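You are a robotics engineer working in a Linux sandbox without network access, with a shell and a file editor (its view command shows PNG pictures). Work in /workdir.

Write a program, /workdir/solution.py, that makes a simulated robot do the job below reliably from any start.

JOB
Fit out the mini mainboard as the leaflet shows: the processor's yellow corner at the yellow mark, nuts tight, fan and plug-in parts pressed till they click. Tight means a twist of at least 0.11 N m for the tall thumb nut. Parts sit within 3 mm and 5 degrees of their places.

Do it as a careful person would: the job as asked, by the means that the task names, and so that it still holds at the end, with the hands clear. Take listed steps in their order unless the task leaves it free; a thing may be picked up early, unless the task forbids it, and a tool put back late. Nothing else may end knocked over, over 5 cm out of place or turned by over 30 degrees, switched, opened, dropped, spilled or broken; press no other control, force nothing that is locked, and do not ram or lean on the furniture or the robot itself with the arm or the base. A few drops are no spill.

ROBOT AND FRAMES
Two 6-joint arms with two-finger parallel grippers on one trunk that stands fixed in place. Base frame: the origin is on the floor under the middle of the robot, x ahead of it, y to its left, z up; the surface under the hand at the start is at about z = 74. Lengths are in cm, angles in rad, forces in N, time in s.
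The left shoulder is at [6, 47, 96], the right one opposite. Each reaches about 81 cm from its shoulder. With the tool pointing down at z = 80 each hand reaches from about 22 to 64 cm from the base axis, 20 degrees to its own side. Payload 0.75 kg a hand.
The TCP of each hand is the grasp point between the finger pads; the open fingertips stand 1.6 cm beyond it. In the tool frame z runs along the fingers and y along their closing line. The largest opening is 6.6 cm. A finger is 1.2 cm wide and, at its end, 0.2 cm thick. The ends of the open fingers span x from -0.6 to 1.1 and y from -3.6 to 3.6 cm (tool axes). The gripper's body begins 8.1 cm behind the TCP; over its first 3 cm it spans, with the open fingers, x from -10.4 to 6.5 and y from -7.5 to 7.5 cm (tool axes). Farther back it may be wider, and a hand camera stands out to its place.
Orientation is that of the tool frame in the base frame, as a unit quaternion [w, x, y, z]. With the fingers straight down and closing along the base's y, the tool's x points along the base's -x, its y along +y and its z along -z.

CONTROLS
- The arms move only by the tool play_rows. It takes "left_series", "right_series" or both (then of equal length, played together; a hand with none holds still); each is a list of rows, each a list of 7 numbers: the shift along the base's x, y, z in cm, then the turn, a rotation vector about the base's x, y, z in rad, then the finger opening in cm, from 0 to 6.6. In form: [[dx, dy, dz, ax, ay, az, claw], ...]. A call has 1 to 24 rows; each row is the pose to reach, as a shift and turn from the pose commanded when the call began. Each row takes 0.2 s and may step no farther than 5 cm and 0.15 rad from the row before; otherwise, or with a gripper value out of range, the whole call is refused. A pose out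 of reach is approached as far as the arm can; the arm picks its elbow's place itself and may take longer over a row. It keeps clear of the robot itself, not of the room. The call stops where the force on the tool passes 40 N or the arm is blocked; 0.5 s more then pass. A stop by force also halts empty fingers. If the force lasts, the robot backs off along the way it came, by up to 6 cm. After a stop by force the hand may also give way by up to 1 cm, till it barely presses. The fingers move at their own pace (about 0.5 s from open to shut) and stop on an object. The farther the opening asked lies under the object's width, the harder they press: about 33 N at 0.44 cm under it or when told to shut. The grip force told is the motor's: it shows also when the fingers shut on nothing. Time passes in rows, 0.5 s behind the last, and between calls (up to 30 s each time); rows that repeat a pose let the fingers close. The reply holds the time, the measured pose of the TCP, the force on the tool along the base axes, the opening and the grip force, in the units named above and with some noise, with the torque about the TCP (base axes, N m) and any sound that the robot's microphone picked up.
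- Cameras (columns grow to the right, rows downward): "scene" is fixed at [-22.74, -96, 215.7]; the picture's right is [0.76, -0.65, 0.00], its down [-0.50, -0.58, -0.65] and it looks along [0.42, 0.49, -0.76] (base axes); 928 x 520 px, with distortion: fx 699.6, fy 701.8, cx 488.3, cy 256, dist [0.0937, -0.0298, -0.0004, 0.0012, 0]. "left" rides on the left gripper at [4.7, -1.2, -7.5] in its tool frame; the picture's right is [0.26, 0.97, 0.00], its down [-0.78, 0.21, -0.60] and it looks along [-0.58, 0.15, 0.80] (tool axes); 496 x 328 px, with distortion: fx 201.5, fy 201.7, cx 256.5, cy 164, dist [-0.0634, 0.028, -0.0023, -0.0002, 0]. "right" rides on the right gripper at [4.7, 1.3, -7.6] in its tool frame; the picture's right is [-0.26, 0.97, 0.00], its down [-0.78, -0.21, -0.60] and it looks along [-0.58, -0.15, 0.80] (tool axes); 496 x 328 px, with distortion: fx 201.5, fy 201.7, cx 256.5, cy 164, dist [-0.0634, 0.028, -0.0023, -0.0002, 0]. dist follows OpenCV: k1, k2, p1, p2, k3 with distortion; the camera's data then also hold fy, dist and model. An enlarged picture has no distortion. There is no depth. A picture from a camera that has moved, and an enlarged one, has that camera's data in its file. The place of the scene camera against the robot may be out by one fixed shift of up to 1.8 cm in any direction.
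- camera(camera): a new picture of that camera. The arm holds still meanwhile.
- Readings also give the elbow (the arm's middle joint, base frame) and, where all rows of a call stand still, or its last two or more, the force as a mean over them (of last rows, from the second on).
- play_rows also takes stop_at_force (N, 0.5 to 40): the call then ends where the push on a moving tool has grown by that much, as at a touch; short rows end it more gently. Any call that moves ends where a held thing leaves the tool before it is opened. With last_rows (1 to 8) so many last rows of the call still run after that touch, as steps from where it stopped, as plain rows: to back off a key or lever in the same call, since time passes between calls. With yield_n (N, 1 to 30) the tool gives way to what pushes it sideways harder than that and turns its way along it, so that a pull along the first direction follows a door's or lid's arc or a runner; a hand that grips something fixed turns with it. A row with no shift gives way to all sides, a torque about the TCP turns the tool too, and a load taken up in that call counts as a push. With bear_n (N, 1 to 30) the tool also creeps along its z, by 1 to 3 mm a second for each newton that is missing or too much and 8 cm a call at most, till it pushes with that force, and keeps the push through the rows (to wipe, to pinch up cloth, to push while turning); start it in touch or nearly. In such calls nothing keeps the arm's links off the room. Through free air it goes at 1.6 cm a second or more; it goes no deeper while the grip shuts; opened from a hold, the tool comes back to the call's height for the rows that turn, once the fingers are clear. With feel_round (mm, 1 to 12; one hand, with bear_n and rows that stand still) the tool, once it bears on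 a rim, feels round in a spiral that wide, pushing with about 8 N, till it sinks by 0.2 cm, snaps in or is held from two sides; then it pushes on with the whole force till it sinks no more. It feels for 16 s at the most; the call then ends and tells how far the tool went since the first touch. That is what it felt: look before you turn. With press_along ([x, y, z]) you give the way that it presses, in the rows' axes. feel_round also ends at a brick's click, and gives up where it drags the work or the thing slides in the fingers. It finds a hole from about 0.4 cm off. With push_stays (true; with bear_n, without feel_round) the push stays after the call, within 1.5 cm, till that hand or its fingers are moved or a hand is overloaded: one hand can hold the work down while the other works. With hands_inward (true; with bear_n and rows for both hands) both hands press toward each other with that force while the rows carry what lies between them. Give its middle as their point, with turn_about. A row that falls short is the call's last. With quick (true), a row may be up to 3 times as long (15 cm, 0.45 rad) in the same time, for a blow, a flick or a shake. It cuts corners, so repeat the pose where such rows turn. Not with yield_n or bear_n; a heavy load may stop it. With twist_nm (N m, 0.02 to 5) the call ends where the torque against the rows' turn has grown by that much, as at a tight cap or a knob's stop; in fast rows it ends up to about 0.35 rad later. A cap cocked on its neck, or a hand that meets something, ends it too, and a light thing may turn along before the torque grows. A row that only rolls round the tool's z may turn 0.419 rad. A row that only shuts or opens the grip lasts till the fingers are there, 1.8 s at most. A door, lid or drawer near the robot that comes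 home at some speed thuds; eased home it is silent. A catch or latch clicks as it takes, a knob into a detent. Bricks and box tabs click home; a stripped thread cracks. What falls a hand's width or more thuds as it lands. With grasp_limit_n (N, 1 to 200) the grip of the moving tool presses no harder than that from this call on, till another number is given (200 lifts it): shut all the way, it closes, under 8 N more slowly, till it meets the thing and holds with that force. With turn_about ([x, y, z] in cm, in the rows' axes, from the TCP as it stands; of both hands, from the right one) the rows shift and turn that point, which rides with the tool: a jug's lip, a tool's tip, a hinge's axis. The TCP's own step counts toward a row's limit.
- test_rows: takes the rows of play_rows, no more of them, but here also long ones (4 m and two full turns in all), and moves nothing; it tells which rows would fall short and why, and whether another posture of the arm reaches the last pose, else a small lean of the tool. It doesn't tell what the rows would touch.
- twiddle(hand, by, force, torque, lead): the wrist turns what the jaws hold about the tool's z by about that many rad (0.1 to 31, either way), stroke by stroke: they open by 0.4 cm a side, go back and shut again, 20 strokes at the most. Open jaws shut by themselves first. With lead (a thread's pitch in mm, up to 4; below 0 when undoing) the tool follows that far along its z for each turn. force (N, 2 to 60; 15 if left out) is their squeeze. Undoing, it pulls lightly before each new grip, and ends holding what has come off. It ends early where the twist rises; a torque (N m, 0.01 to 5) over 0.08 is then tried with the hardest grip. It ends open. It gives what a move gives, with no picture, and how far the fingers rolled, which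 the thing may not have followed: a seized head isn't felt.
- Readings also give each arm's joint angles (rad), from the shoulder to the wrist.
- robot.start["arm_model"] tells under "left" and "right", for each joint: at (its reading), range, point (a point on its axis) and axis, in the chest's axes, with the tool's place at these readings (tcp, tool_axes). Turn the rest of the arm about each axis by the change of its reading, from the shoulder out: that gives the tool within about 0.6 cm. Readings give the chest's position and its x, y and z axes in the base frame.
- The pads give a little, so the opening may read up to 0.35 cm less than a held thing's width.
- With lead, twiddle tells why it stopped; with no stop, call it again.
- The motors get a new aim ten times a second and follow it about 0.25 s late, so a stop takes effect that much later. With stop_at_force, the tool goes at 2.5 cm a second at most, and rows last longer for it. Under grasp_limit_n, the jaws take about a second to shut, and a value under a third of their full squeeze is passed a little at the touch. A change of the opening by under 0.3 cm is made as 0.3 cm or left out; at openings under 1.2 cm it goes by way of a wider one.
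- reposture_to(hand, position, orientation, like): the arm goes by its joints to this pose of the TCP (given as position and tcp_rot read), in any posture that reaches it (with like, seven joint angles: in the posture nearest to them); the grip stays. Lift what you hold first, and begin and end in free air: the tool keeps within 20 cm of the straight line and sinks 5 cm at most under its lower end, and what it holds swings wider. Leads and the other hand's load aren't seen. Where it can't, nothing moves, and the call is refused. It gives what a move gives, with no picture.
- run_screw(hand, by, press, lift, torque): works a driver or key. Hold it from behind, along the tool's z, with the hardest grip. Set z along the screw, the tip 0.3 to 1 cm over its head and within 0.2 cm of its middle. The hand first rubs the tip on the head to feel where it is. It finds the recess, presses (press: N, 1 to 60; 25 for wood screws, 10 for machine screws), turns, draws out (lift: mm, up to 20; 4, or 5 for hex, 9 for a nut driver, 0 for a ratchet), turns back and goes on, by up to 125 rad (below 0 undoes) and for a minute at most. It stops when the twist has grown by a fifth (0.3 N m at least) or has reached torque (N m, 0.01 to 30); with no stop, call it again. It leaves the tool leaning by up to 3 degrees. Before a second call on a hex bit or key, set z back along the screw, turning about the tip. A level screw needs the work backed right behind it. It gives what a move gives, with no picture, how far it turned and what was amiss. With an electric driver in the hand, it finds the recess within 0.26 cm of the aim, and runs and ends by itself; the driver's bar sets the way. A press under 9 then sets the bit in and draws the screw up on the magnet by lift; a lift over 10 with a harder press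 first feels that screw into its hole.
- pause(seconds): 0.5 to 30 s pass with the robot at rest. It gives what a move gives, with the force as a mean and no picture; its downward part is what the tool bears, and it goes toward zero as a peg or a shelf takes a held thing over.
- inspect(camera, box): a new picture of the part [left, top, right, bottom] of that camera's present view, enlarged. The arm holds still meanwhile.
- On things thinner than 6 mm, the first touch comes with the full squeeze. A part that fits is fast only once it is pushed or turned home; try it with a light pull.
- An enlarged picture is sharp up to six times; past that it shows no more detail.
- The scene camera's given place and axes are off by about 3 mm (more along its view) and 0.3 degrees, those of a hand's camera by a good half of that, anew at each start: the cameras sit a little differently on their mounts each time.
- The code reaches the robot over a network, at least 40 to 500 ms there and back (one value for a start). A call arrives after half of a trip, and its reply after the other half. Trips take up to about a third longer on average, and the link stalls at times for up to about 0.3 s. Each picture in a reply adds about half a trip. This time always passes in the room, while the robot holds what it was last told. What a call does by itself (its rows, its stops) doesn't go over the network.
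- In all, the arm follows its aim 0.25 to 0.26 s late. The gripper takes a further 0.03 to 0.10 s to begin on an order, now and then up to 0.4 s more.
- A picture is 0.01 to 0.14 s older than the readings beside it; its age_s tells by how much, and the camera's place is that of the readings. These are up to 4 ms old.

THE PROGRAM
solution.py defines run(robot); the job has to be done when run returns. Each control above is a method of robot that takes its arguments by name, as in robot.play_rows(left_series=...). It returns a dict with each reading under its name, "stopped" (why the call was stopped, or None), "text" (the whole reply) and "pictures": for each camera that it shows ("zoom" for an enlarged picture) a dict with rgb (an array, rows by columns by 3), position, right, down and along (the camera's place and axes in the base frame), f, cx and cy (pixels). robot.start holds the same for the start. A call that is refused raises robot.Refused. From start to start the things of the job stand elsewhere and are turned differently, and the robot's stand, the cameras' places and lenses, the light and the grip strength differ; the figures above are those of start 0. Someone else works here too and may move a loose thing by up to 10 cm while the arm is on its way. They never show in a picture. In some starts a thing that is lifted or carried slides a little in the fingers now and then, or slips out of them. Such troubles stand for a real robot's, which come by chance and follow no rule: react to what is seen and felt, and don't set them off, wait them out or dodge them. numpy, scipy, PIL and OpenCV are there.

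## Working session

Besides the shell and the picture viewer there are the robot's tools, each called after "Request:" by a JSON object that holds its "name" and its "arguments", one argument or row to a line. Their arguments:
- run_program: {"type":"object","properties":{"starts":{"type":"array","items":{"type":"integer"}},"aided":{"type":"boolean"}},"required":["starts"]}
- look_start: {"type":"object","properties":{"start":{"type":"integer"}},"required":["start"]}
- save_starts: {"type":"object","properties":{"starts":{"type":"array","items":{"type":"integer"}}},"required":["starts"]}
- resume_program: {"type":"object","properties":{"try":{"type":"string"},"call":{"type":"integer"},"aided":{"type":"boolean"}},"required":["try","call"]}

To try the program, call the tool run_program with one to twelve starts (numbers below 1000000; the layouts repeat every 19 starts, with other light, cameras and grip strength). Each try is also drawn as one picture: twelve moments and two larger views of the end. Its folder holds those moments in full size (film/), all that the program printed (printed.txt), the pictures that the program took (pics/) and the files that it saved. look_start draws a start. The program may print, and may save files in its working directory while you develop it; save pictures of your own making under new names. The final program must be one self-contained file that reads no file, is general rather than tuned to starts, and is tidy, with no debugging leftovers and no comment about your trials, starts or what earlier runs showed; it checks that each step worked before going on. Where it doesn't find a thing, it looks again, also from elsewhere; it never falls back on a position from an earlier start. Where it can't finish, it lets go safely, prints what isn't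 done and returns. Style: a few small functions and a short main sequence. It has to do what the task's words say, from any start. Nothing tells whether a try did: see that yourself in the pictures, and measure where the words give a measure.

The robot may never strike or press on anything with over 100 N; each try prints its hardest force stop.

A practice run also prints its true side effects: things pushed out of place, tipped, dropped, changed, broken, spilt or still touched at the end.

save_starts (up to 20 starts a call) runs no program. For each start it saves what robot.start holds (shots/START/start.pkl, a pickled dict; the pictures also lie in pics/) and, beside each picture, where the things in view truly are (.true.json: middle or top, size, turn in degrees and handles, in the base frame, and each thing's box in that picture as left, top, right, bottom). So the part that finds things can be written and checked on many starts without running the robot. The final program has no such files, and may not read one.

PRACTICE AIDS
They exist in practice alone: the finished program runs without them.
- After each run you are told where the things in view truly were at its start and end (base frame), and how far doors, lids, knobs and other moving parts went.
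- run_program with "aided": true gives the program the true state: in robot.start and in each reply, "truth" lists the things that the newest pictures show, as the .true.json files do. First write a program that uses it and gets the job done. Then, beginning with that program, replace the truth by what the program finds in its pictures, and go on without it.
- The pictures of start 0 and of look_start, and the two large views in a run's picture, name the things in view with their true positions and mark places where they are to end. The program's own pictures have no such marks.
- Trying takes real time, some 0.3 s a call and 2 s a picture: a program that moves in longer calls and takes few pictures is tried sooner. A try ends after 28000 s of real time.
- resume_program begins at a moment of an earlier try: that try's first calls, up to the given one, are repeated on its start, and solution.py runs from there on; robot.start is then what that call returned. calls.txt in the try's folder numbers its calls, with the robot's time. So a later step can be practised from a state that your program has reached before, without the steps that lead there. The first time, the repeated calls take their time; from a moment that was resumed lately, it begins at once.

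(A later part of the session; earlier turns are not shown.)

Request:
{"name": "run_program", "arguments": {
  "starts": [115,116,117,118,120,121,122,123,124,127,129,131],
  "aided": true
}}

```text
start 115: the program ran to its end; ended at 2373 s after 1257 calls; force stops 0; side effects: none; picture: runs/063_start115/film.png
truly, at the start (base frame, cm): green mainboard middle [42.7, 7.2, 76.0], turned 1.0 degrees; processor middle [42.9, 22.3, 75.7], turned -107.0 degrees; low cooler middle [48.1, 32.6, 75.5], turned 84.0 degrees; orange spacer middle [30.2, 26.0, 74.6], turned 93.0 degrees; orange spacer middle [60.4, 39.0, 74.6], turned -14.0 degrees; orange spacer middle [30.1, 33.5, 74.6], turned -79.0 degrees; orange spacer middle [29.4, 21.7, 74.6], turned 93.0 degrees; tall thumb nut middle [46.4, -8.4, 75.0], turned 53.0 degrees; tall thumb nut middle [50.0, -16.5, 75.8], turned -71.0 degrees; tall thumb nut middle [57.6, -20.1, 75.0], turned 8.0 degrees; tall thumb nut middle [62.9, -26.3, 75.0], turned 103.0 degrees; red memory module middle [35.7, -5.9, 76.2], turned -101.0 degrees; red memory module middle [34.9, -10.0, 76.2], turned -101.0 degrees; small fan middle [36.1, 32.1, 74.6], turned -101.0 degrees; blue drive middle [42.3, -20.2, 74.6], turned -128.0 degrees; gold heat sink middle [32.9, -21.8, 74.8], turned -123.0 degrees
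truly, at the end (base frame, cm): green mainboard middle [42.3, 7.3, 76.0], turned 0.0 degrees; processor middle [40.1, 8.5, 75.8], turned 0.0 degrees; low cooler middle [40.1, 8.6, 77.7], turned -1.0 degrees; orange spacer middle [43.9, 12.3, 76.0], turned 92.0 degrees; orange spacer middle [36.4, 4.8, 76.0], turned -29.0 degrees; orange spacer middle [36.4, 12.4, 76.0], turned -81.0 degrees; orange spacer middle [43.9, 4.7, 76.0], turned 92.0 degrees; tall thumb nut middle [36.4, 12.3, 78.4], turned -122.0 degrees; tall thumb nut middle [43.9, 4.7, 78.4], turned -168.0 degrees; tall thumb nut middle [43.9, 12.2, 78.4], turned 179.0 degrees; tall thumb nut middle [36.4, 4.8, 78.4], turned -146.0 degrees; red memory module middle [47.3, 8.0, 77.2], turned 180.0 degrees; red memory module middle [49.6, 8.0, 77.2], turned 180.0 degrees; small fan middle [40.1, 8.6, 79.5], turned 179.0 degrees; blue drive middle [38.7, 1.1, 76.1], turned -1.0 degrees; gold heat sink middle [44.9, 1.1, 76.4], turned 180.0 degrees
The board is fitted out.
setbacks [] gave up [] calls 1257 min 56

start 116: the program ran to its end; ended at 2347 s after 1623 calls; force stops 0; side effects: none; picture: runs/063_start116/film.png
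truly, at the start (base frame, cm): green mainboard middle [52.6, 6.0, 76.0], turned -93.0 degrees; processor middle [43.0, 26.4, 75.7], turned -65.0 degrees; low cooler middle [53.2, 22.2, 75.5], turned -86.0 degrees; orange spacer middle [44.6, 32.3, 74.6], turned 66.0 degrees; orange spacer middle [66.5, 36.1, 74.6], turned 152.0 degrees; orange spacer middle [40.1, 5.7, 74.6], turned -154.0 degrees; tall thumb nut middle [59.2, -7.9, 75.3], turned 165.0 degrees; tall thumb nut middle [61.2, -12.1, 76.4], turned -90.0 degrees; tall thumb nut middle [55.4, -16.9, 75.0], turned 53.0 degrees; tall thumb nut middle [56.9, -32.7, 75.0], turned 44.0 degrees; red memory module middle [47.7, -6.9, 76.2], turned -90.0 degrees; red memory module middle [47.7, -11.1, 76.2], turned -90.0 degrees; small fan middle [52.0, 34.0, 74.6], turned 107.0 degrees; blue drive middle [46.3, -23.6, 74.6], turned -2.0 degrees; gold heat sink middle [43.8, 19.8, 74.8], turned 152.0 degrees; purple radio module middle [49.9, -18.2, 74.7], turned -44.0 degrees
truly, at the end (base frame, cm): green mainboard middle [50.6, 8.5, 76.0], turned -82.0 degrees; processor middle [51.4, 10.9, 75.8], turned -82.0 degrees; low cooler middle [51.4, 10.9, 77.7], turned -172.0 degrees; orange spacer middle [47.2, 14.1, 76.0], turned 56.0 degrees; orange spacer middle [55.6, 7.7, 76.0], turned 145.0 degrees; orange spacer middle [48.2, 6.6, 76.0], turned -161.0 degrees; tall thumb nut middle [47.2, 14.1, 78.4], turned 48.0 degrees; tall thumb nut middle [54.7, 15.1, 78.4], turned -141.0 degrees; tall thumb nut middle [48.2, 6.6, 78.4], turned 65.0 degrees; tall thumb nut middle [55.7, 7.6, 78.4], turned -175.0 degrees; red memory module middle [52.3, 1.3, 77.2], turned -82.0 degrees; red memory module middle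 [52.0, 3.6, 77.2], turned -82.0 degrees; small fan middle [51.4, 10.9, 79.5], turned -173.0 degrees; blue drive middle [43.9, 11.3, 76.1], turned 98.0 degrees; gold heat sink middle [44.8, 5.1, 76.4], turned 97.0 degrees; purple radio module middle [50.8, 15.8, 76.2], turned 98.0 degrees
The board is fitted out.
setbacks ['the left arm was stopped: stopped in row', 'the nut has moved', "the nut isn't where it was seen"] gave up [] calls 1623 min 59

start 117: the program ran to its end; ended at 2564 s after 1553 calls; force stops 0; side effects: none; picture: runs/063_start117/film.png
truly, at the start (base frame, cm): green mainboard middle [37.5, -0.7, 76.0], turned -84.0 degrees; processor middle [31.1, 18.0, 75.7], turned -71.0 degrees; low cooler middle [41.1, 16.9, 75.5], turned -9.0 degrees; orange spacer middle [24.9, 1.3, 74.6], turned -104.0 degrees; orange spacer middle [24.1, 10.8, 74.6], turned -150.0 degrees; orange spacer middle [31.9, 24.6, 74.6], turned -136.0 degrees; orange spacer middle [29.9, 28.7, 74.6], turned -167.0 degrees; tall thumb nut middle [43.4, -16.9, 75.0], turned -93.0 degrees; tall thumb nut middle [46.2, -22.1, 76.4], turned -90.0 degrees; tall thumb nut middle [52.0, -28.8, 75.0], turned 164.0 degrees; tall thumb nut middle [57.8, -34.0, 75.0], turned 10.0 degrees; red memory module middle [32.8, -16.2, 76.2], turned -86.0 degrees; red memory module middle [33.0, -20.3, 76.2], turned -86.0 degrees; small fan middle [41.8, 27.0, 74.6], turned -61.0 degrees; blue drive middle [28.2, -37.5, 74.6], turned -7.0 degrees; gold heat sink middle [53.8, -38.9, 74.8], turned -92.0 degrees
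truly, at the end (base frame, cm): green mainboard middle [37.9, -0.5, 76.0], turned -83.0 degrees; processor middle [38.9, 1.8, 75.8], turned -83.0 degrees; low cooler middle [38.8, 1.9, 77.7], turned -83.0 degrees; orange spacer middle [43.0, -1.5, 76.0], turned 159.0 degrees; orange spacer middle [34.6, 5.1, 76.0], turned -39.0 degrees; orange spacer middle [42.1, 6.0, 76.0], turned -144.0 degrees; orange spacer middle [35.5, -2.4, 76.0], turned -160.0 degrees; tall thumb nut middle [43.6, -16.9, 75.0], turned -5.0 degrees; tall thumb nut middle [43.0, -1.4, 78.4], turned -114.0 degrees; tall thumb nut middle [24.5, -13.9, 75.0], turned 31.0 degrees; tall thumb nut middle [35.6, -2.4, 78.4], turned -152.0 degrees; red memory module middle [39.7, -7.7, 77.2], turned -82.0 degrees; red memory module middle [39.4, -5.4, 77.2], turned -83.0 degrees; small fan middle [38.8, 1.9, 79.5], turned -173.0 degrees; blue drive middle [31.3, 2.2, 76.1], turned 97.0 degrees; gold heat sink middle [32.1, -3.9, 76.4], turned 97.0 degrees
The board is fitted out.
setbacks ['the right arm was stopped: stopped in ro', "the fingers didn't get down", "the fingers didn't get down", "the fingers didn't get down", "the fingers didn't get down", "the fingers didn't get down", "the fingers didn't get down", 'the right arm was stopped: stopped in ro', "the fingers didn't get down", "the fingers didn't get down", "the fingers didn't get down", "the fingers didn't get down", 'the right arm was stopped: stopped in ro'] gave up ['nut', 'nut'] calls 1553 min 64

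start 118: the program ran to its end; ended at 2510 s after 1443 calls; force stops 0; side effects: none; picture: runs/063_start118/film.png
truly, at the start (base frame, cm): green mainboard middle [40.8, 2.9, 76.0], turned -92.0 degrees; processor middle [30.9, 19.0, 75.7], turned -93.0 degrees; low cooler middle [46.3, 20.5, 75.5], turned -86.0 degrees; orange spacer middle [36.5, 41.0, 74.6], turned -29.0 degrees; orange spacer middle [60.6, 30.0, 74.6], turned 125.0 degrees; orange spacer middle [38.3, 16.4, 74.6], turned -101.0 degrees; tall thumb nut middle [46.2, -10.0, 75.0], turned -21.0 degrees; tall thumb nut middle [49.3, -15.5, 75.3], turned 130.0 degrees; tall thumb nut middle [68.8, -22.3, 75.0], turned -33.0 degrees; tall thumb nut middle [50.5, -32.6, 75.0], turned 174.0 degrees; red memory module middle [35.7, -9.8, 76.2], turned -92.0 degrees; red memory module middle [35.6, -14.0, 76.2], turned -92.0 degrees; small fan middle [37.3, 34.9, 74.6], turned -148.0 degrees; blue drive middle [33.8, -25.6, 74.6], turned -75.0 degrees; gold heat sink middle [28.1, -21.5, 74.8], turned -44.0 degrees; purple radio module middle [59.0, -33.1, 74.7], turned 135.0 degrees
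truly, at the end (base frame, cm): green mainboard middle [40.9, 3.5, 76.0], turned -91.0 degrees; processor middle [42.2, 5.7, 75.8], turned -92.0 degrees; low cooler middle [42.2, 5.7, 77.7], turned -91.0 degrees; orange spacer middle [45.8, 1.8, 76.0], turned -87.0 degrees; orange spacer middle [38.5, 9.4, 76.0], turned -30.0 degrees; orange spacer middle [38.3, 2.0, 76.0], turned -180.0 degrees; orange spacer middle [46.0, 9.4, 76.0], turned -56.0 degrees; tall thumb nut middle [45.8, 1.8, 78.4], turned 178.0 degrees; tall thumb nut middle [38.5, 9.5, 78.4], turned -172.0 degrees; tall thumb nut middle [38.4, 2.0, 78.4], turned 11.0 degrees; tall thumb nut middle [46.0, 9.3, 78.4], turned 170.0 degrees; red memory module middle [41.6, -1.6, 77.2], turned 89.0 degrees; red memory module middle [41.6, -3.9, 77.2], turned 89.0 degrees; small fan middle [42.2, 5.7, 79.5], turned 179.0 degrees; blue drive middle [34.8, 7.2, 76.1], turned -91.0 degrees; processor rest middle [30.9, 19.1, 74.7], turned -93.0 degrees
The board is fitted out.
setbacks ['the left arm was stopped: stopped in row'] gave up [] calls 1443 min 60

start 120: the program ran to its end; ended at 1826 s after 1262 calls; force stops 0; side effects: none; picture: runs/063_start120/film.png
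truly, at the start (base frame, cm): green mainboard middle [42.4, 6.1, 76.0], turned -94.0 degrees; processor middle [30.5, 26.1, 75.7], turned -111.0 degrees; low cooler middle [43.1, 27.9, 75.5], turned -80.0 degrees; orange spacer middle [31.9, 33.1, 74.6], turned -101.0 degrees; orange spacer middle [51.4, 45.8, 74.6], turned 52.0 degrees; orange spacer middle [29.3, 16.6, 74.6], turned 94.0 degrees; orange spacer middle [33.5, 36.7, 74.6], turned 11.0 degrees; tall thumb nut middle [47.5, -7.8, 75.0], turned -124.0 degrees; tall thumb nut middle [46.1, -14.7, 75.0], turned 95.0 degrees; tall thumb nut middle [45.4, -23.0, 75.0], turned 167.0 degrees; tall thumb nut middle [40.1, -34.4, 75.0], turned -163.0 degrees; red memory module middle [37.7, -6.9, 76.2], turned -90.0 degrees; red memory module middle [37.7, -11.1, 76.2], turned -90.0 degrees; small fan middle [32.4, 42.1, 74.6], turned 11.0 degrees; blue drive middle [35.5, -24.6, 74.6], turned -107.0 degrees; gold heat sink middle [30.6, -17.4, 74.8], turned 171.0 degrees
truly, at the end (base frame, cm): green mainboard middle [42.3, 5.9, 76.0], turned -94.0 degrees; processor middle [43.7, 8.1, 75.8], turned -94.0 degrees; low cooler middle [43.6, 8.1, 77.7], turned -94.0 degrees; orange spacer middle [40.2, 12.1, 76.0], turned -104.0 degrees; orange spacer middle [47.7, 11.6, 76.0], turned 11.0 degrees; orange spacer middle [47.1, 4.0, 76.0], turned 76.0 degrees; orange spacer middle [39.7, 4.5, 76.0], turned 7.0 degrees; tall thumb nut middle [39.7, 4.6, 78.4], turned 115.0 degrees; tall thumb nut middle [47.2, 4.1, 78.4], turned 173.0 degrees; tall thumb nut middle [40.2, 12.0, 78.4], turned -152.0 degrees; tall thumb nut middle [47.7, 11.6, 78.4], turned -166.0 degrees; red memory module middle [42.7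, -1.4, 77.2], turned -93.0 degrees; red memory module middle [42.8, 0.9, 77.2], turned 87.0 degrees; small fan middle [43.6, 8.1, 79.5], turned -94.0 degrees; blue drive middle [36.4, 9.9, 76.1], turned 86.0 degrees; gold heat sink middle [36.0, 3.7, 76.4], turned -94.0 degrees
The board is fitted out.
setbacks [] gave up [] calls 1262 min 49

start 121: the program ran to its end; ended at 2238 s after 1345 calls; force stops 0; side effects: none; picture: runs/063_start121/film.png
truly, at the start (base frame, cm): green mainboard middle [34.7, 5.3, 76.0], turned 0.0 degrees; processor middle [33.5, 20.9, 75.7], turned -104.0 degrees; low cooler middle [44.1, 21.6, 75.5], turned -74.0 degrees; orange spacer middle [50.9, 11.7, 74.6], turned 175.0 degrees; orange spacer middle [28.1, 33.0, 74.6], turned 13.0 degrees; orange spacer middle [48.4, 40.4, 74.6], turned 50.0 degrees; orange spacer middle [36.5, 32.9, 74.6], turned 144.0 degrees; tall thumb nut middle [51.4, -1.6, 75.0], turned -172.0 degrees; tall thumb nut middle [47.4, -6.5, 75.0], turned -80.0 degrees; tall thumb nut middle [62.9, -19.3, 75.0], turned -134.0 degrees; tall thumb nut middle [68.7, -19.3, 75.0], turned 82.0 degrees; red memory module middle [36.0, -9.4, 76.2], turned -85.0 degrees; red memory module middle [36.4, -13.6, 76.2], turned -85.0 degrees; small fan middle [49.9, 48.1, 74.6], turned -72.0 degrees; blue drive middle [65.1, -29.6, 74.6], turned -37.0 degrees; gold heat sink middle [52.2, -29.8, 74.8], turned 160.0 degrees
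truly, at the end (base frame, cm): green mainboard middle [34.0, 5.5, 76.0], turned -2.0 degrees; processor middle [31.8, 6.8, 75.8], turned -2.0 degrees; low cooler middle [31.9, 6.7, 77.7], turned 178.0 degrees; orange spacer middle [28.2, 10.6, 76.0], turned 173.0 degrees; orange spacer middle [35.5, 2.9, 76.0], turned -3.0 degrees; orange spacer middle [35.6, 10.4, 76.0], turned 144.0 degrees; tall thumb nut middle [28.2, 10.6, 78.4], turned -153.0 degrees; tall thumb nut middle [35.5, 2.9, 78.4], turned -32.0 degrees; tall thumb nut middle [28.0, 3.1, 78.4], turned -120.0 degrees; tall thumb nut middle [35.7, 10.4, 78.4], turned 153.0 degrees; red memory module middle [41.3, 6.1, 77.2], turned -1.0 degrees; red memory module middle [39.0, 6.2, 77.2], turned 179.0 degrees; small fan middle [31.9, 6.7, 79.5], turned 88.0 degrees; blue drive middle [30.2, -0.6, 76.1], turned -2.0 degrees; gold heat sink middle [36.4, -0.8, 76.4], turned 179.0 degrees; purple radio module middle [26.8, 6.9, 76.2], turned 179.0 degrees
The board is fitted out.
setbacks [] gave up [] calls 1345 min 57

start 122: the program ran to its end; ended at 2815 s after 1719 calls; force stops 0; side effects: none; picture: runs/063_start122/film.png
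truly, at the start (base frame, cm): green mainboard middle [46.0, 1.0, 76.0], turned -90.0 degrees; processor middle [36.3, 15.3, 75.7], turned -81.0 degrees; low cooler middle [39.1, 39.2, 75.5], turned 22.0 degrees; orange spacer middle [33.4, 1.2, 74.6], turned -109.0 degrees; orange spacer middle [52.7, 15.9, 74.6], turned 119.0 degrees; orange spacer middle [49.3, 16.3, 74.6], turned -116.0 degrees; orange spacer middle [64.3, 32.6, 74.6], turned -122.0 degrees; tall thumb nut middle [52.5, -16.3, 75.0], turned -114.0 degrees; tall thumb nut middle [54.9, -26.8, 75.8], turned -20.0 degrees; tall thumb nut middle [41.4, -23.5, 75.0], turned 141.0 degrees; tall thumb nut middle [63.1, -36.1, 75.0], turned -178.0 degrees; red memory module middle [42.7, -11.9, 76.2], turned -90.0 degrees; red memory module middle [42.7, -16.1, 76.2], turned -90.0 degrees; small fan middle [39.6, 24.8, 74.6], turned 80.0 degrees; blue drive middle [69.6, -25.2, 74.6], turned -123.0 degrees; gold heat sink middle [36.2, -20.8, 74.8], turned 23.0 degrees
truly, at the end (base frame, cm): green mainboard middle [44.9, 0.0, 76.0], turned -97.0 degrees; processor middle [46.4, 2.1, 75.8], turned -97.0 degrees; low cooler middle [46.4, 2.1, 77.7], turned 173.0 degrees; orange spacer middle [49.5, -2.2, 76.0], turned -133.0 degrees; orange spacer middle [43.1, 6.3, 76.0], turned 95.0 degrees; orange spacer middle [50.5, 5.3, 76.0], turned -168.0 degrees; orange spacer middle [42.2, -1.1, 76.0], turned -130.0 degrees; tall thumb nut middle [49.6, -2.2, 78.4], turned -165.0 degrees; tall thumb nut middle [42.2, -1.2, 78.4], turned 158.0 degrees; tall thumb nut middle [50.6, 5.3, 78.4], turned 170.0 degrees; tall thumb nut middle [43.2, 6.3, 78.4], turned 164.0 degrees; red memory module middle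 [45.0, -5.1, 77.2], turned -97.0 degrees; red memory module middle [44.7, -7.4, 77.2], turned -97.0 degrees; small fan middle [46.4, 2.1, 79.5], turned -97.0 degrees; blue drive middle [39.2, 4.4, 76.1], turned -98.0 degrees; gold heat sink middle [38.4, -1.7, 76.4], turned 83.0 degrees
The board is fitted out.
setbacks ["the processor didn't go in", 'the right arm was stopped: stopped in ro', 'no nut was found', 'the right arm was stopped: stopped in ro'] gave up [] calls 1719 min 64

start 123: the program ran to its end; ended at 2158 s after 1540 calls; force stops 0; side effects: none; picture: runs/063_start123/film.png
truly, at the start (base frame, cm): green mainboard middle [47.7, 3.3, 76.0], turned -91.0 degrees; processor middle [36.4, 17.0, 75.7], turned -91.0 degrees; low cooler middle [47.5, 21.5, 75.5], turned -93.0 degrees; orange spacer middle [33.7, 27.1, 74.6], turned -10.0 degrees; orange spacer middle [43.8, 30.2, 74.6], turned 173.0 degrees; orange spacer middle [37.5, 41.1, 74.6], turned 44.0 degrees; orange spacer middle [57.4, 16.0, 74.6], turned -144.0 degrees; tall thumb nut middle [50.1, -11.0, 75.0], turned -54.0 degrees; tall thumb nut middle [56.6, -19.7, 76.4], turned -93.0 degrees; tall thumb nut middle [53.5, -23.8, 75.2], turned 152.0 degrees; tall thumb nut middle [64.5, -28.9, 75.0], turned 133.0 degrees; red memory module middle [39.3, -15.1, 76.2], turned -92.0 degrees; red memory module middle [39.2, -19.3, 76.2], turned -92.0 degrees; small fan middle [53.7, 32.8, 74.6], turned -49.0 degrees; blue drive middle [43.3, -30.1, 74.6], turned -107.0 degrees; gold heat sink middle [34.1, 3.1, 74.8], turned 43.0 degrees
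truly, at the end (base frame, cm): green mainboard middle [47.6, 3.3, 76.0], turned -91.0 degrees; processor middle [48.8, 5.4, 75.8], turned -91.0 degrees; low cooler middle [48.7, 5.4, 77.7], turned -91.0 degrees; orange spacer middle [45.2, 9.3, 76.0], turned -25.0 degrees; orange spacer middle [52.6, 9.2, 76.0], turned 146.0 degrees; orange spacer middle [45.0, 1.7, 76.0], turned 42.0 degrees; orange spacer middle [52.5, 1.7, 76.0], turned -162.0 degrees; tall thumb nut middle [45.1, 9.3, 78.4], turned -2.0 degrees; tall thumb nut middle [52.5, 1.6, 78.4], turned -146.0 degrees; tall thumb nut middle [52.6, 9.1, 78.4], turned -161.0 degrees; tall thumb nut middle [45.0, 1.8, 78.4], turned -172.0 degrees; red memory module middle [48.2, -4.1, 77.2], turned -91.0 degrees; red memory module middle [48.3, -1.8, 77.2], turned 89.0 degrees; small fan middle [48.7, 5.4, 79.5], turned -91.0 degrees; blue drive middle [41.5, 7.0, 76.1], turned 89.0 degrees; gold heat sink middle [41.3, 0.8, 76.4], turned 89.0 degrees
The board is fitted out.
setbacks ['the right arm was stopped: stopped in ro'] gave up [] calls 1540 min 57

start 124: the program ran to its end; ended at 1901 s after 1262 calls; force stops 0; side effects: none; picture: runs/063_start124/film.png
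truly, at the start (base frame, cm): green mainboard middle [35.3, -11.1, 76.0], turned -94.0 degrees; processor middle [28.3, 3.4, 75.7], turned -86.0 degrees; low cooler middle [39.0, 7.1, 75.5], turned -88.0 degrees; orange spacer middle [35.7, 25.6, 74.6], turned 31.0 degrees; orange spacer middle [22.5, -12.3, 74.6], turned -71.0 degrees; orange spacer middle [47.7, -0.9, 74.6], turned -2.0 degrees; orange spacer middle [39.0, 19.3, 74.6], turned 49.0 degrees; tall thumb nut middle [44.9, -23.2, 74.9], turned 101.0 degrees; tall thumb nut middle [43.2, -30.4, 75.2], turned -150.0 degrees; tall thumb nut middle [47.2, -38.4, 75.8], turned 178.0 degrees; tall thumb nut middle [43.8, -46.1, 75.0], turned -27.0 degrees; red memory module middle [33.6, -27.0, 76.2], turned -91.0 degrees; red memory module middle [33.5, -31.2, 76.2], turned -91.0 degrees; small fan middle [27.2, 23.5, 74.6], turned 82.0 degrees; blue drive middle [26.0, -45.5, 74.6], turned 11.0 degrees; gold heat sink middle [37.9, -49.8, 74.8], turned 39.0 degrees
truly, at the end (base frame, cm): green mainboard middle [35.0, -11.8, 76.0], turned -93.0 degrees; processor middle [36.3, -9.6, 75.8], turned -93.0 degrees; low cooler middle [36.3, -9.5, 77.7], turned -93.0 degrees; orange spacer middle [32.4, -13.2, 76.0], turned 164.0 degrees; orange spacer middle [39.9, -13.6, 76.0], turned -20.0 degrees; orange spacer middle [32.7, -5.6, 76.0], turned 165.0 degrees; tall thumb nut middle [32.4, -13.2, 78.4], turned -164.0 degrees; tall thumb nut middle [40.3, -6.1, 78.4], turned -73.0 degrees; tall thumb nut middle [32.8, -5.7, 78.4], turned -147.0 degrees; tall thumb nut middle [39.9, -13.6, 78.4], turned 104.0 degrees; red memory module middle [35.4, -19.1, 77.2], turned -93.0 degrees; red memory module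 middle [35.6, -16.8, 77.2], turned -93.0 degrees; small fan middle [36.3, -9.5, 79.5], turned 177.0 degrees; blue drive middle [29.0, -7.9, 76.1], turned 87.0 degrees; gold heat sink middle [28.7, -14.0, 76.4], turned 87.0 degrees; purple radio module middle [36.6, -4.6, 76.2], turned 87.0 degrees
The board is fitted out.
setbacks [] gave up [] calls 1262 min 51

start 127: the program ran to its end; ended at 2068 s after 1427 calls; force stops 0; side effects: none; picture: runs/063_start127/film.png
truly, at the start (base frame, cm): green mainboard middle [40.8, 6.1, 76.0], turned -91.0 degrees; processor middle [32.4, 28.4, 75.7], turned -95.0 degrees; low cooler middle [42.2, 23.9, 75.5], turned -74.0 degrees; orange spacer middle [32.3, 22.4, 74.6], turned 101.0 degrees; orange spacer middle [32.9, 39.0, 74.6], turned 90.0 degrees; orange spacer middle [27.9, 22.6, 74.6], turned -128.0 degrees; orange spacer middle [56.3, 35.9, 74.6], turned -1.0 degrees; tall thumb nut middle [51.2, -7.3, 76.4], turned -90.0 degrees; tall thumb nut middle [46.5, -7.7, 75.0], turned 83.0 degrees; tall thumb nut middle [66.1, -14.4, 75.0], turned -161.0 degrees; tall thumb nut middle [59.2, -26.8, 75.0], turned -73.0 degrees; red memory module middle [37.0, -9.9, 76.2], turned -99.0 degrees; red memory module middle [36.4, -14.1, 76.2], turned -99.0 degrees; small fan middle [45.4, 37.2, 74.6], turned -129.0 degrees; blue drive middle [32.8, -28.6, 74.6], turned 56.0 degrees; gold heat sink middle [41.5, -36.2, 74.8], turned 45.0 degrees
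truly, at the end (base frame, cm): green mainboard middle [40.5, 6.5, 76.0], turned -90.0 degrees; processor middle [41.7, 8.7, 75.8], turned -90.0 degrees; low cooler middle [41.7, 8.8, 77.7], turned 90.0 degrees; orange spacer middle [45.4, 5.0, 76.0], turned 102.0 degrees; orange spacer middle [37.9, 12.4, 76.0], turned 92.0 degrees; orange spacer middle [45.5, 12.4, 76.0], turned -82.0 degrees; orange spacer middle [37.9, 5.0, 76.0], turned 119.0 degrees; tall thumb nut middle [45.5, 12.4, 78.4], turned -163.0 degrees; tall thumb nut middle [45.5, 4.9, 78.4], turned 161.0 degrees; tall thumb nut middle [38.0, 4.9, 78.4], turned -146.0 degrees; tall thumb nut middle [38.0, 12.4, 78.4], turned -131.0 degrees; red memory module middle [41.3, -0.8, 77.2], turned -90.0 degrees; red memory module middle [41.3, 1.4, 77.2], turned 90.0 degrees; small fan middle [41.7, 8.8, 79.5], turned 180.0 degrees; blue drive middle [34.3, 10.1, 76.1], turned -90.0 degrees; gold heat sink middle [34.3, 3.9, 76.4], turned -90.0 degrees
The board is fitted out.
setbacks ['the spacer has moved', 'the left arm was stopped: stopped in row', "the fingers didn't get down", "the fingers didn't get down"] gave up [] calls 1427 min 53

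start 129: the program ran to its end; ended at 3286 s after 2197 calls; force stops 0; side effects: none; picture: runs/063_start129/film.png
truly, at the start (base frame, cm): green mainboard middle [53.4, 0.7, 76.0], turned -89.0 degrees; processor middle [39.7, 11.4, 75.7], turned -95.0 degrees; low cooler middle [52.8, 17.9, 75.5], turned -83.0 degrees; orange spacer middle [40.0, 5.6, 74.6], turned 129.0 degrees; orange spacer middle [54.2, 27.0, 74.6], turned -120.0 degrees; orange spacer middle [45.5, 38.4, 74.6], turned 166.0 degrees; orange spacer middle [43.9, 24.5, 74.6], turned -94.0 degrees; tall thumb nut middle [56.3, -11.0, 75.0], turned -32.0 degrees; tall thumb nut middle [60.3, -21.2, 76.4], turned -86.0 degrees; tall thumb nut middle [48.5, -36.7, 75.0], turned -106.0 degrees; tall thumb nut middle [60.3, -39.9, 75.0], turned -6.0 degrees; red memory module middle [50.3, -13.9, 76.2], turned -92.0 degrees; red memory module middle [50.1, -18.1, 76.2], turned -92.0 degrees; small fan middle [61.4, 29.6, 74.6], turned -65.0 degrees; blue drive middle [71.9, -33.3, 74.6], turned 68.0 degrees; gold heat sink middle [40.1, -8.5, 74.8], turned -119.0 degrees
truly, at the end (base frame, cm): green mainboard middle [49.7, -0.1, 76.0], turned -94.0 degrees; processor middle [51.1, 1.9, 75.8], turned -94.0 degrees; low cooler middle [51.0, 2.0, 77.7], turned -94.0 degrees; orange spacer middle [54.5, -2.0, 76.0], turned 108.0 degrees; orange spacer middle [47.0, -1.5, 76.0], turned -126.0 degrees; orange spacer middle [55.0, 5.4, 76.0], turned -64.0 degrees; orange spacer middle [47.6, 6.0, 76.0], turned -115.0 degrees; tall thumb nut middle [47.1, -1.5, 78.4], turned -108.0 degrees; tall thumb nut middle [54.6, -2.1, 78.4], turned -137.0 degrees; tall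 thumb nut middle [55.1, 5.4, 78.4], turned 178.0 degrees; tall thumb nut middle [47.6, 6.0, 78.4], turned -179.0 degrees; red memory module middle [50.2, -5.2, 77.2], turned -94.0 degrees; red memory module middle [50.0, -7.5, 77.2], turned -94.0 degrees; small fan middle [51.0, 2.0, 79.5], turned -94.0 degrees; blue drive middle [43.8, 3.9, 76.1], turned 86.0 degrees; gold heat sink middle [43.4, -2.3, 76.4], turned 86.0 degrees
The board is fitted out.
setbacks ['the left arm was stopped: stopped in row', "the heat sink isn't where it was seen", 'the left arm was stopped: stopped in row', 'the right arm was stopped: stopped in ro', 'the right arm was stopped: stopped in ro'] gave up [] calls 2197 min 77

start 131: the program ran to its end; ended at 2215 s after 1460 calls; force stops 0; side effects: none; picture: runs/063_start131/film.png
truly, at the start (base frame, cm): green mainboard middle [42.0, 7.2, 76.0], turned -92.0 degrees; processor middle [34.2, 26.3, 75.7], turned -84.0 degrees; low cooler middle [44.8, 25.7, 75.5], turned -143.0 degrees; orange spacer middle [34.2, 42.4, 74.6], turned -151.0 degrees; orange spacer middle [33.3, 31.6, 74.6], turned 134.0 degrees; orange spacer middle [57.3, 41.8, 74.6], turned -72.0 degrees; orange spacer middle [30.3, 20.5, 74.6], turned 30.0 degrees; tall thumb nut middle [47.3, -5.8, 75.0], turned 89.0 degrees; tall thumb nut middle [51.2, -8.6, 75.7], turned -123.0 degrees; tall thumb nut middle [51.1, -13.7, 75.7], turned -126.0 degrees; tall thumb nut middle [51.2, -21.7, 76.4], turned -90.0 degrees; red memory module middle [37.6, -6.1, 76.2], turned -82.0 degrees; red memory module middle [38.2, -10.3, 76.2], turned -82.0 degrees; small fan middle [46.7, 49.7, 74.6], turned -53.0 degrees; blue drive middle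 [36.9, -27.8, 74.6], turned 54.0 degrees; gold heat sink middle [35.8, -17.8, 74.8], turned -23.0 degrees
truly, at the end (base frame, cm): green mainboard middle [42.7, 7.5, 76.0], turned -96.0 degrees; processor middle [44.1, 9.6, 75.8], turned -96.0 degrees; low cooler middle [44.1, 9.6, 77.7], turned -96.0 degrees; orange spacer middle [39.9, 6.2, 76.0], turned -158.0 degrees; orange spacer middle [47.4, 5.5, 76.0], turned 113.0 degrees; orange spacer middle [48.2, 12.9, 76.0], turned -108.0 degrees; orange spacer middle [40.7, 13.8, 76.0], turned 24.0 degrees; tall thumb nut middle [47.4, 5.5, 78.4], turned 152.0 degrees; tall thumb nut middle [40.7, 13.7, 78.4], turned -119.0 degrees; tall thumb nut middle [40.0, 6.2, 78.4], turned -101.0 degrees; tall thumb nut middle [48.2, 12.9, 78.4], turned -132.0 degrees; red memory module middle [42.9, 2.5, 77.2], turned -96.0 degrees; red memory module middle [42.7, 0.2, 77.2], turned -96.0 degrees; small fan middle [44.1, 9.6, 79.5], turned -96.0 degrees; blue drive middle [36.9, 11.7, 76.1], turned -96.0 degrees; gold heat sink middle [36.2, 5.6, 76.4], turned 84.0 degrees
The board is fitted out.
setbacks ['the left arm was stopped: stopped in row', "the nut didn't go in"] gave up [] calls 1460 min 55
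```

```bash
cd /workdir; export RUN=063; grep -E "======|!!|GAVE|straddle|lay_down|hand_over|= hover|\*\*" runs/063_start117/log.txt | awk '/fit_part nut/{p=1} p' | grep -v -E "heard" | sed -E 's/ [0-9]+s\]/]/' | cut -c1-140 | head -90
```

```text
[582] ====== fit_part nut cpu 204 11:01:52
[587]   = hover (right nut <0.09 0.05 3.70 y-150 t13>)
[591]  straddle right <46.48 -22.19 78.44 y-150 t12> 1.280
[728] ====== fit_part nut cpu 214 11:08:02
[734]   = hover (right nut <-0.96 -0.00 2.44 y0 t86>)
[740]  straddle right <57.07 -34.44 75.98 y-171 t5> 1.690
[750] lay_down right <23.00 -15.25 74.99 y0 t90>
[764]   = hover (right nut <-1.01 -0.00 3.34 y0 t41>)
[770]  straddle right <26.76 -15.12 75.97 y3 t49> 1.339
[771]   !! straddle Setback the fingers didn't get down
[784]   = hover (right nut <-1.01 -0.00 3.34 y0 t41>)
[790]  straddle right <26.74 -15.08 75.95 y3 t49> 1.339
[791]   !! straddle Setback the fingers didn't get down
[804]   = hover (right nut <-1.01 -0.00 3.34 y0 t41>)
[808]  straddle right <26.75 -15.03 75.92 y-2 t51> 1.338
[809]   !! straddle Setback the fingers didn't get down
[821]   = hover (right nut <-1.01 -0.00 3.34 y0 t41>)
[825]  straddle right <26.74 -14.99 75.93 y-5 t51> 1.335
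[826]   !! straddle Setback the fingers didn't get down
[833] GAVE UP nut
[833] ====== fit_part nut cpu 232 11:11:16
[838]   = hover (right nut <-1.01 0.00 3.34 y-0 t41>)
[844]  straddle right <26.67 -14.97 75.88 y-8 t51> 1.328
[845]   !! straddle Setback the fingers didn't get down
[857]   = hover (right nut <-1.01 -0.00 3.34 y0 t41>)
[863]  straddle right <26.73 -14.90 75.93 y-11 t50> 1.324
[864]   !! straddle Setback the fingers didn't get down
[876]   = hover (right nut <-1.05 -0.28 3.17 y15 t50>)
[880]  straddle right <26.59 -15.16 76.05 y3 t40> 1.385
[1028]   ** hardest press of base, trunk or arm so far: 39 N | stops so far: 1 | stopped in row 9 (right hand): the held thing left the tool
[1028]   !! screw Setback the right arm was stopped: stopped in row 9 (right hand): the held thing left the tool; the commanded pose is now 
[1072] ====== fit_part nut cpu 253 11:22:15
[1081]   = hover (right nut <-1.05 -0.55 1.65 y101 t90>)
[1085]  straddle right <52.05 -29.56 75.96 y73 t18> 1.472
[1089] lay_down right <23.83 -12.32 74.99 y-150 t90>
[1105]   = hover (right nut <-0.56 -0.32 3.71 y-150 t49>)
[1109]  straddle right <25.83 -15.36 75.63 y125 t42> 1.330
[1110]   !! straddle Setback the fingers didn't get down
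[1120]   = hover (right nut <-0.62 -0.17 3.71 y-165 t49>)
[1126]  straddle right <25.94 -15.36 75.66 y116 t42> 1.324
[1127]   !! straddle Setback the fingers didn't get down
[1137]   = hover (right nut <-0.62 -0.17 3.71 y-165 t49>)
[1141]  straddle right <25.84 -15.37 75.64 y122 t41> 1.336
[1142]   !! straddle Setback the fingers didn't get down
[1152]   = hover (right nut <-0.64 0.00 3.71 y-180 t49>)
[1158]  straddle right <25.94 -15.35 75.68 y116 t41> 1.322
[1159]   !! straddle Setback the fingers didn't get down
[1165] GAVE UP nut
[1165] ====== fit_part fan cpu 268 11:25:28
[1168]   = hover (left fan <-0.00 -0.26 -0.55 y90 t4>)
[1171]  straddle left <42.35 26.81 75.78 y119 t3> 1.124
[1175] hand_over left
[1180]  ** the right wrist leant on something, up to 43 N | hardest press of base, trunk or arm so far: 43 N | stops so far: 2 | stopped in 
[1180]  !! travel Setback the right arm was stopped: stopped in row 19 (right hand): the arm was blocked (hand on something outside); the co
[1187] hand_over left
[1198] lay_down right <36.61 -27.25 74.00 y30 t0>
[1209]   = hover (right fan <0.47 0.00 2.12 y180 t6>)
[1212]  straddle right <36.98 -27.15 76.05 y-150 t6> 0.688
[1261] ====== fit_part memory cpu 280 11:29:00
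[1266]   = hover (right memory <-0.00 -0.26 3.56 y90 t4>)
[1270]  straddle right <35.97 -19.78 77.56 y-179 t4> 1.401
[1442] ====== fit_part memory cpu 299 11:36:16
[1450]   = hover (right memory <-0.00 -0.26 3.56 y90 t4>)
[1454]  straddle right <38.06 -15.64 78.15 y-179 t4> 1.400
[1507]   = hover (right memory <-0.00 -0.26 3.56 y90 t4>)
[1511]  straddle right <40.34 -7.62 79.22 y-172 t4> 1.401
[1551] ====== g cpu 311 11:39:38
```

```bash
cd /workdir; cat src/8_plan.py
```

```text
Hold = namedtuple('Hold', 'frame width half_across half_high leans cost rough', defaults=(0, False))
Part = namedtuple('Part', 'fold holds rim inside free rest clicks')
LEANS, ALL_ROUND = np.linspace(-.96, .96, 13), np.linspace(-np.pi, np.pi, 40, endpoint=False)


def hold(yaw, width, low, high, half_across=9., leans=LEANS, along=0):
    """A band on two opposite faces of a part within which the fingertips may lie."""
    frame = pose(turn=Z * yaw) @ pose((along, 0, (low + high) / 2))
    return Hold(frame, width, half_across, (high - low) / 2, leans, .15 * abs(along))


def square_holds(width, low, high):
    return [hold(0, width, low, high), hold(np.pi / 2, width, low, high)]


DRIVE_HOLDS = [*(hold(0, 2.2, .55, 1.2, along=along) for along in (0, 2)),  # the skew holds reach farther
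               *(Hold(pose((along, 0, .8), X * .26), 2.38, 9, .3, LEANS, 1, True) for along in (-2, 0, 2))]
NUT_HOLDS = [hold(0, 1.97, 1.95, 3.45, .7, ALL_ROUND), Hold(pose(Z * 1.65, X * np.pi / 2), 3.3, .55, .5, [0]),
             *(Hold(pose(Z * 2.6, X * skew), 2.3, .7, .75, np.pi / 2 + LEANS[[1, 2, 3, -4, -3, -2]], .5, True) for skew in (-.42, .42))]
MEMORY_HOLDS = [hold(np.pi / 2, .68, 1.9, 3.2, along=along)._replace(rough=along > 1) for along in (0, 1, 2.5, 4)]
PARTS = {  # heights over the seat: a miss lands at `rim`, a hit gets below `inside`, is let go at `free` and stays below `rest`
    'processor': Part(1, square_holds(3.16, .28, .58), .19, .1, 0, .04, False),
    'heat sink': Part(2, square_holds(2.6, .55, 1.69), .25, .19, 0, .17, True),
    'drive': Part(2, DRIVE_HOLDS, .25, .19, 0, .17, True),
    'radio': Part(2, [hold(0, 2.8, .35, .6), hold(np.pi / 2, 1.6, .35, .6)], .25, .19, 0, .17, True),
    'spacer': Part(24, [hold(0, 1.23, .3, 1.2, .55, ALL_ROUND)], 2.6, 2.3, 1.5, .1, False),
    'cooler': Part(2, square_holds(5.48, 1.7, 2.79), 1.4, 1.1, .2, .1, False),
    'nut': Part(24, NUT_HOLDS, 1.24, 1.05, .65, .8, False),
    'fan': Part(4, [hold(0, 5, .45, 1.2)], .23, .18, 0, .17, True),
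    'memory': Part(2, MEMORY_HOLDS, .51, .3, 0, .17, False)}
CUBE = [pose(turn=turn) for turn in Rotation.create_group('O').as_matrix()]
PLAY = .9  # how much wider than a part the fingers open
NUT_OPENING, PITCH = 3.1, .07


def grasp(hold, lean, flip=0):
    """The tool's pose in a part's frame, with the fingertips as deep in the hold as they may go."""
    c, s = abs(np.cos(lean)) + 1e-9, abs(np.sin(lean)) + 1e-9
    depth = min((hold.half_across - c / 2) / s, (hold.half_high - s / 2) / c)
    return hold.frame @ upright((0, 0, 0), 0, lean) @ pose(Z * (depth - TIP), Z * flip) @ inv(FINGERS)


def box_holds(solids, T, aside):
    """Rough holds on the upright faces of a part, however it lies. A long one is taken so far `aside` of its middle."""
    core, holds = solids[:16], []
    for turn in sorted(CUBE, key=lambda turn: -(T @ turn)[2, 2])[:4]:
        length, width, height = np.ptp(corners(core, inv(turn)), axis=0)
        band, along = min(height - .1, 1.4), min(length / 2 - 1.4, aside) * (length > 6)
        frame = pose(middle(core)) @ turn @ pose((along, 0, (height - band) / 2))
        holds += [Hold(frame, width, 9, band / 2, LEANS, 0, True)] * bool(width < 5.6)
    return holds


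def grasps_in(holds):
    return [(np.array([grasp(hold, lean, flip) for lean in hold.leans for flip in (0, np.pi)]), hold) for hold in holds]


def listed(grasps):
    """The tool poses of all grasps in one array, and the hold of each."""
    return np.concatenate([poses for poses, _ in grasps]), [hold for poses, hold in grasps for _ in poses]


def gripper_points(opening):
    """Points on the gripper in the tool frame, each with the number of the margin that it should keep."""
    depths = TIP - np.array([0, .4, .9, 1.5, 2.2, 3, 4, 5.1, 6, 6.8])
    half, inner, outer = (np.interp(-depths, -FINGER_LEVELS[:, 0], FINGER_LEVELS[:, k]) for k in (1, 2, 3))
    fingers = [np.c_[u * half, side * (y + opening / 2), depths]
               for u in np.linspace(-1, 1, 5) for y in (inner, outer) for side in (-1, 1)]
    body = [grid(*(np.linspace(a, b, int((b - a) / 2.6) + 2) for a, b in zip(*solid.corners[[0, -1]]))).reshape(-1, 3)
            for solid in GRIPPER]
    points = np.vstack([apply(FINGERS, np.vstack(fingers)), *body])
    return points, 1 + (points[:, 2] < -1) + (points[:, 2] < -5.5)


def strain(hand, poses):
    """How awkward each tool pose is for the arm; infinite where it is out of reach."""
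    q = np.array([hand.joints(shifted(poses, Z * up)) for up in (0, 5)])
    within = ((q > (-2.5, -1.5, .33, -2.4, .25, -2.9)) & (q < (2.5, 1.215, 2.9, 2.4, 2.05, 2.9))).all((0, 2))
    stretch = np.interp(q[0, :, 1] + max(hand.offsets[1], 0), (.8, 1.05, 1.25), (0, .12, 1))
    stretch += np.interp(q[0, :, 1], (1.16, 1.215), (0, 2)) + np.interp(q[..., 2].min(0), (.33, .38, .6, .9), (2.5, 1, .3, 0))
    cost = np.where(within, stretch + .05 * q[0, :, 3] ** 2 + .01 * q[0, :, 5] ** 2, np.inf)
    near, outer = within & (poses[:, 0, 3] < 42), corners([*GRIPPER, *finger_shape(3)[2:]])
    for T in poses[near], forward(hand.side, q[0, near]):
        points = outer @ T[:, :3, :3].transpose(0, 2, 1) + T[:, None, :3, 3]
        cost[near] += np.maximum(np.minimum(PLATFORM_EDGE - points[..., 0], PLATFORM_TOP - points[..., 2]).max(1) + .5, 0)
    return cost


def crowding(relief, poses, opening):
    """How near the gripper comes to things in each tool pose; infinite where it would be well within them."""
    points, margins = gripper_points(opening)
    within, near = relief.depth(poses, points, 0), relief.depth(poses, points, margins)
    return np.where(within < 1, np.clip(near, 0, 1) + 8 * np.maximum(within, 0), np.inf)


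def intrusion(hand, T, opening):
    """How much too near the other gripper comes to this hand's, if it has pose T in this one's frame."""
    points, margins = gripper_points(opening)
    gaps = [(apply(T, points) @ solid.planes[:, :3].T + solid.planes[:, 3]).max(1) for solid in finger_shape(hand.width) + GRIPPER]
    return max((Relief.MARGINS[margins] + .5 - np.min(gaps, 0)).max(), 0)


def tilt(poses):
    return np.arccos(np.clip(-poses[..., 2, 2], -1, 1))


def costs(hands, relief, poses, opening, care, skew=.4):
    """The cost of each tool pose for each hand. `care` weighs a leaning tool; `skew` limits the slope of its closing line."""
    total = np.full((len(hands), len(poses)), np.inf)
    some = np.flatnonzero((tilt(poses) < 1) & (np.abs(poses[:, 2, 1]) < skew))
    total[:, some] = [strain(hand, poses[some]) for hand in hands]
    some = np.flatnonzero(np.isfinite(total).any(0))
    total[:, some] += care[some] * tilt(poses[some]) ** 2 + 4 * poses[some, 2, 1] ** 2 + crowding(relief, poses[some], opening)
    return total


def free_places(world, relief, step):
    """Poses on clear spots of the bench in which a part can be put down to be taken anew."""
    solids, fold = step.solids, PARTS[step.kind].fold
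    rests = np.array([*turns(24 // fold, fold) @ resting(solids), *turns(12)[:12 * (fold > 4)] @ resting(solids, SIDE)])
    radius = np.linalg.norm(corners(solids, rests[-1])[:, :2], axis=1).max()
    spots = apply(world.table, grid(np.arange(radius + 2, 32, 1.5), np.arange(-42, 42, 1.5), [0]).reshape(-1, 3))
    places = np.array([shifted(rests, spot) for spot in spots])
    clear = relief.depth(places.reshape(-1, 4, 4), cloud(solids, .4), 3).reshape(len(spots), -1) < 1.45
    remoteness = np.linalg.norm((spots - [33, 0, TABLE]) * (1.5, 1, 0), axis=1) - 12 * clear.mean(1) + 999 * ~clear.any(1)
    chosen = []
    for _ in range(10):
        nearest = remoteness.argmin()
        chosen += list(places[nearest, clear[nearest]])
        remoteness[np.linalg.norm(spots - spots[nearest], axis=1) < 6] = np.inf
    return chosen


class Route:
    """The cheapest way to bring a part to its seat: by one grasp, or by several with stops between them.

    A rough hold leads to a stop only. Stops are on the bench, but memory, which would fall over there, stops in its slot."""

    def __init__(self, world, step):
        part = PARTS[step.kind]
        self.world, self.round = world, part.fold > 4
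        self.relief, self.twins, self.grasps = Relief(world.scene()), turns(part.fold), grasps_in(part.holds)
        seat = shifted(levelled(world.board, TABLE) @ step.T, Z * part.free)
        stops, toll = ([seat], 1.7) if step.kind == 'memory' else (free_places(world, self.relief, step), .7)
        self.places = np.array([seat, *stops])
        self.is_seat = np.arange(len(self.places)) == 0
        cost = self.rate(self.relief, self.places, self.grasps, self.is_seat).min(2)
        self.after_place = np.where(self.is_seat, 0, np.inf)
        for _ in range(4):
            self.after_grasp = (cost + self.after_place[:, None]).min(1)
            self.after_place[1:] = (cost + self.after_grasp[:, None]).min((0, 2))[1:] + toll

    def rate(self, relief, places, grasps, is_seat):
        """Costs by hand, place, twin of the part's pose there, and grasp."""
        rated, skew = [], .4 if self.round else .75
        for poses, hold in grasps:
            tools = places[:, None, None] @ self.twins[:, None] @ poses
            seated = np.repeat(is_seat, tools[0].size // 16)
            cost = costs(self.world.hands, relief, tools.reshape(-1, 4, 4), hold.width + PLAY, 1 + seated, skew) + hold.cost
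            cost[:, seated & hold.rough] = np.inf
            rated.append(cost.reshape(-1, *tools.shape[:3]))
        return np.concatenate(rated, -1)

    def whim(self, shape):
        """Extra costs that make the choice a different one after each setback."""
        return np.random.default_rng(self.world.setbacks).uniform(0, .15 * self.world.setbacks, shape)

    def onward(self, grasps):
        """By hand and grasp, the cost of the rest of the way."""
        return (self.rate(self.relief, self.places, grasps, self.is_seat).min(2) + self.after_place[:, None]).min(1)

    def take(self, thing, inertia=1):
        """The cost, the hand, the tool's pose in the part's frame and the hold of the best grasp on a loose part."""
        relief = Relief(self.world.scene(thing), min(TABLE, corners(thing.solids, thing.T)[:, 2].min()))
        grasps, onward = self.grasps, self.after_grasp
        if thing.T[2, 2] < .7 and not self.round:
            grasps = grasps_in(box_holds(thing.solids, thing.T, 3.5))
            onward = np.minimum(self.onward(grasps), 4 + np.minimum(onward.min(1)[::-1, None], 5))
        poses, holds = listed(grasps)
        tools = self.twins[:, None] @ poses
        cost = self.rate(relief, thing.T[None], grasps, [False])[:, 0] + onward[:, None]
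        cost += [.1 * inertia * np.minimum(angle(hand.pose, thing.T @ tools) * 8, 2) for hand in self.world.hands]
        cost += self.whim(cost.shape[::2])[:, None]
        hand, twin, number = np.unravel_index(cost.argmin(), cost.shape)
        return cost.min(), self.world.hands[hand], tools[twin, number], holds[number]

    def put(self, hand, anew):
        """Whether the held part is to go to its seat now, and the pose in which it is best let go, if there is any."""
        cost = self.rate(self.relief, self.places, [(inv(hand.held.T)[None], hand.held.hold)], self.is_seat)
        cost = cost[self.world.hands.index(hand), ..., 0] + self.after_place[:, None]
        cost[1:] += self.whim((len(cost) - 1, 1)) - 9 * anew
        if np.isinf(cost.min()):
            return False, None
        place, twin = np.unravel_index(cost.argmin(), cost.shape)
        return np.allclose(self.places[place], self.places[0]), self.places[place] @ self.twins[twin]

    def meeting(self, giver):
        """For a part that changes hands in the air: the giver's pose, the taker's pose in its frame, and the taker's hold."""
        taker, thing = self.world.other(giver), giver.held
        grasps = self.grasps if thing.kind == 'memory' else grasps_in(box_holds(thing.solids, np.eye(4), 0))
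        poses, holds = listed(grasps)
        tools = (thing.T @ self.twins[:, None] @ poses).reshape(-1, 4, 4)
        holds, cost = holds * len(self.twins), np.tile(self.onward(grasps)[self.world.hands.index(taker)], len(self.twins))
        cost = np.minimum(cost, 9) + [10 * intrusion(giver, tool, hold.width + 2 * PLAY) for tool, hold in zip(tools, holds)]
        few = np.argsort(cost)[:30]
        gives = np.array([pose(apply(self.world.table, (9, 0, 17)), R) for R in Rotation.random(3000, CHANCE).as_matrix()])
        takes = gives[:, None] @ tools[few]
        give, take = np.nonzero((gives[:, None, 1, 2] * giver.sign < -.4) & (takes[..., 1, 2] * taker.sign < -.4))
        cost = cost[few][take] + 3 * strain(giver, gives)[give] + 3 * strain(taker, takes[give, take])
        if not np.isfinite(cost).any():
            raise Setback(f"the {thing.kind} can't change hands")
        return gives[give[cost.argmin()]], tools[few[take[cost.argmin()]]], holds[few[take[cost.argmin()]]]


def best_press(world, step):
    """The hand and the tool's pose, in the part's frame, with which the shut fingers press on the middle of its top."""
    tools, top = [], corners(step.solids)[:, 2].max()
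    for yaw in np.arange(8) * np.pi / 4:
        for lean in LEANS[1:-1]:
            T = upright((0, 0, 0), yaw, lean)
            tools.append(shifted(T, Z * top - apply(T, np.array([.5 * np.sign(round(lean, 2)), 0, TIP]))) @ inv(FINGERS))
    poses = world.board @ step.T @ np.array(tools)
    cost = costs(world.hands, Relief(world.scene(step)), poses, 0, np.full(len(poses), 2))
    cost += [.1 * angle(hand.pose, poses) for hand in world.hands]
    hand, number = np.unravel_index(cost.argmin(), cost.shape)
    if np.isinf(cost.min()):
        raise Setback(f"the {step.kind} can't be pressed")
    return world.hands[hand], tools[number]


def best_stroke(world, step):
    """The hand and the row of tool poses, in the nut's frame, that turn it farthest with the least lean."""
    relief, tries = Relief(world.scene(step)), []
    for lean in np.linspace(-.8, .8, 17):
        tools = turns(48)[::-1] @ grasp(hold(0, 0, 2.55, 3.3), lean)
        poses = world.board @ step.T @ tools
        for hand, cost in zip(world.hands, costs(world.hands, relief, poses, NUT_OPENING, np.zeros(len(poses)))):
            q = hand.joints(poses)
            smooth = (cost < .9) & (np.roll(cost, -1) < .9) & (np.abs(np.roll(q, -1, 0) - q).max(1) < .35)
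            lengths = [np.argmin([*np.roll(smooth, -first), False]) for first in range(len(poses))]
            row = (np.argmax(lengths) + np.arange(max(lengths) + 1)) % len(poses)
            if len(row) > 4:
                tries.append(((hand, tools[row]), min(len(row), 23) / 22 - abs(lean) - .05 * (lean < 0) - .6 * cost[row].mean()))
    if not tries:
        raise Setback("the nut can't be turned")
    return best(tries)[0]
```

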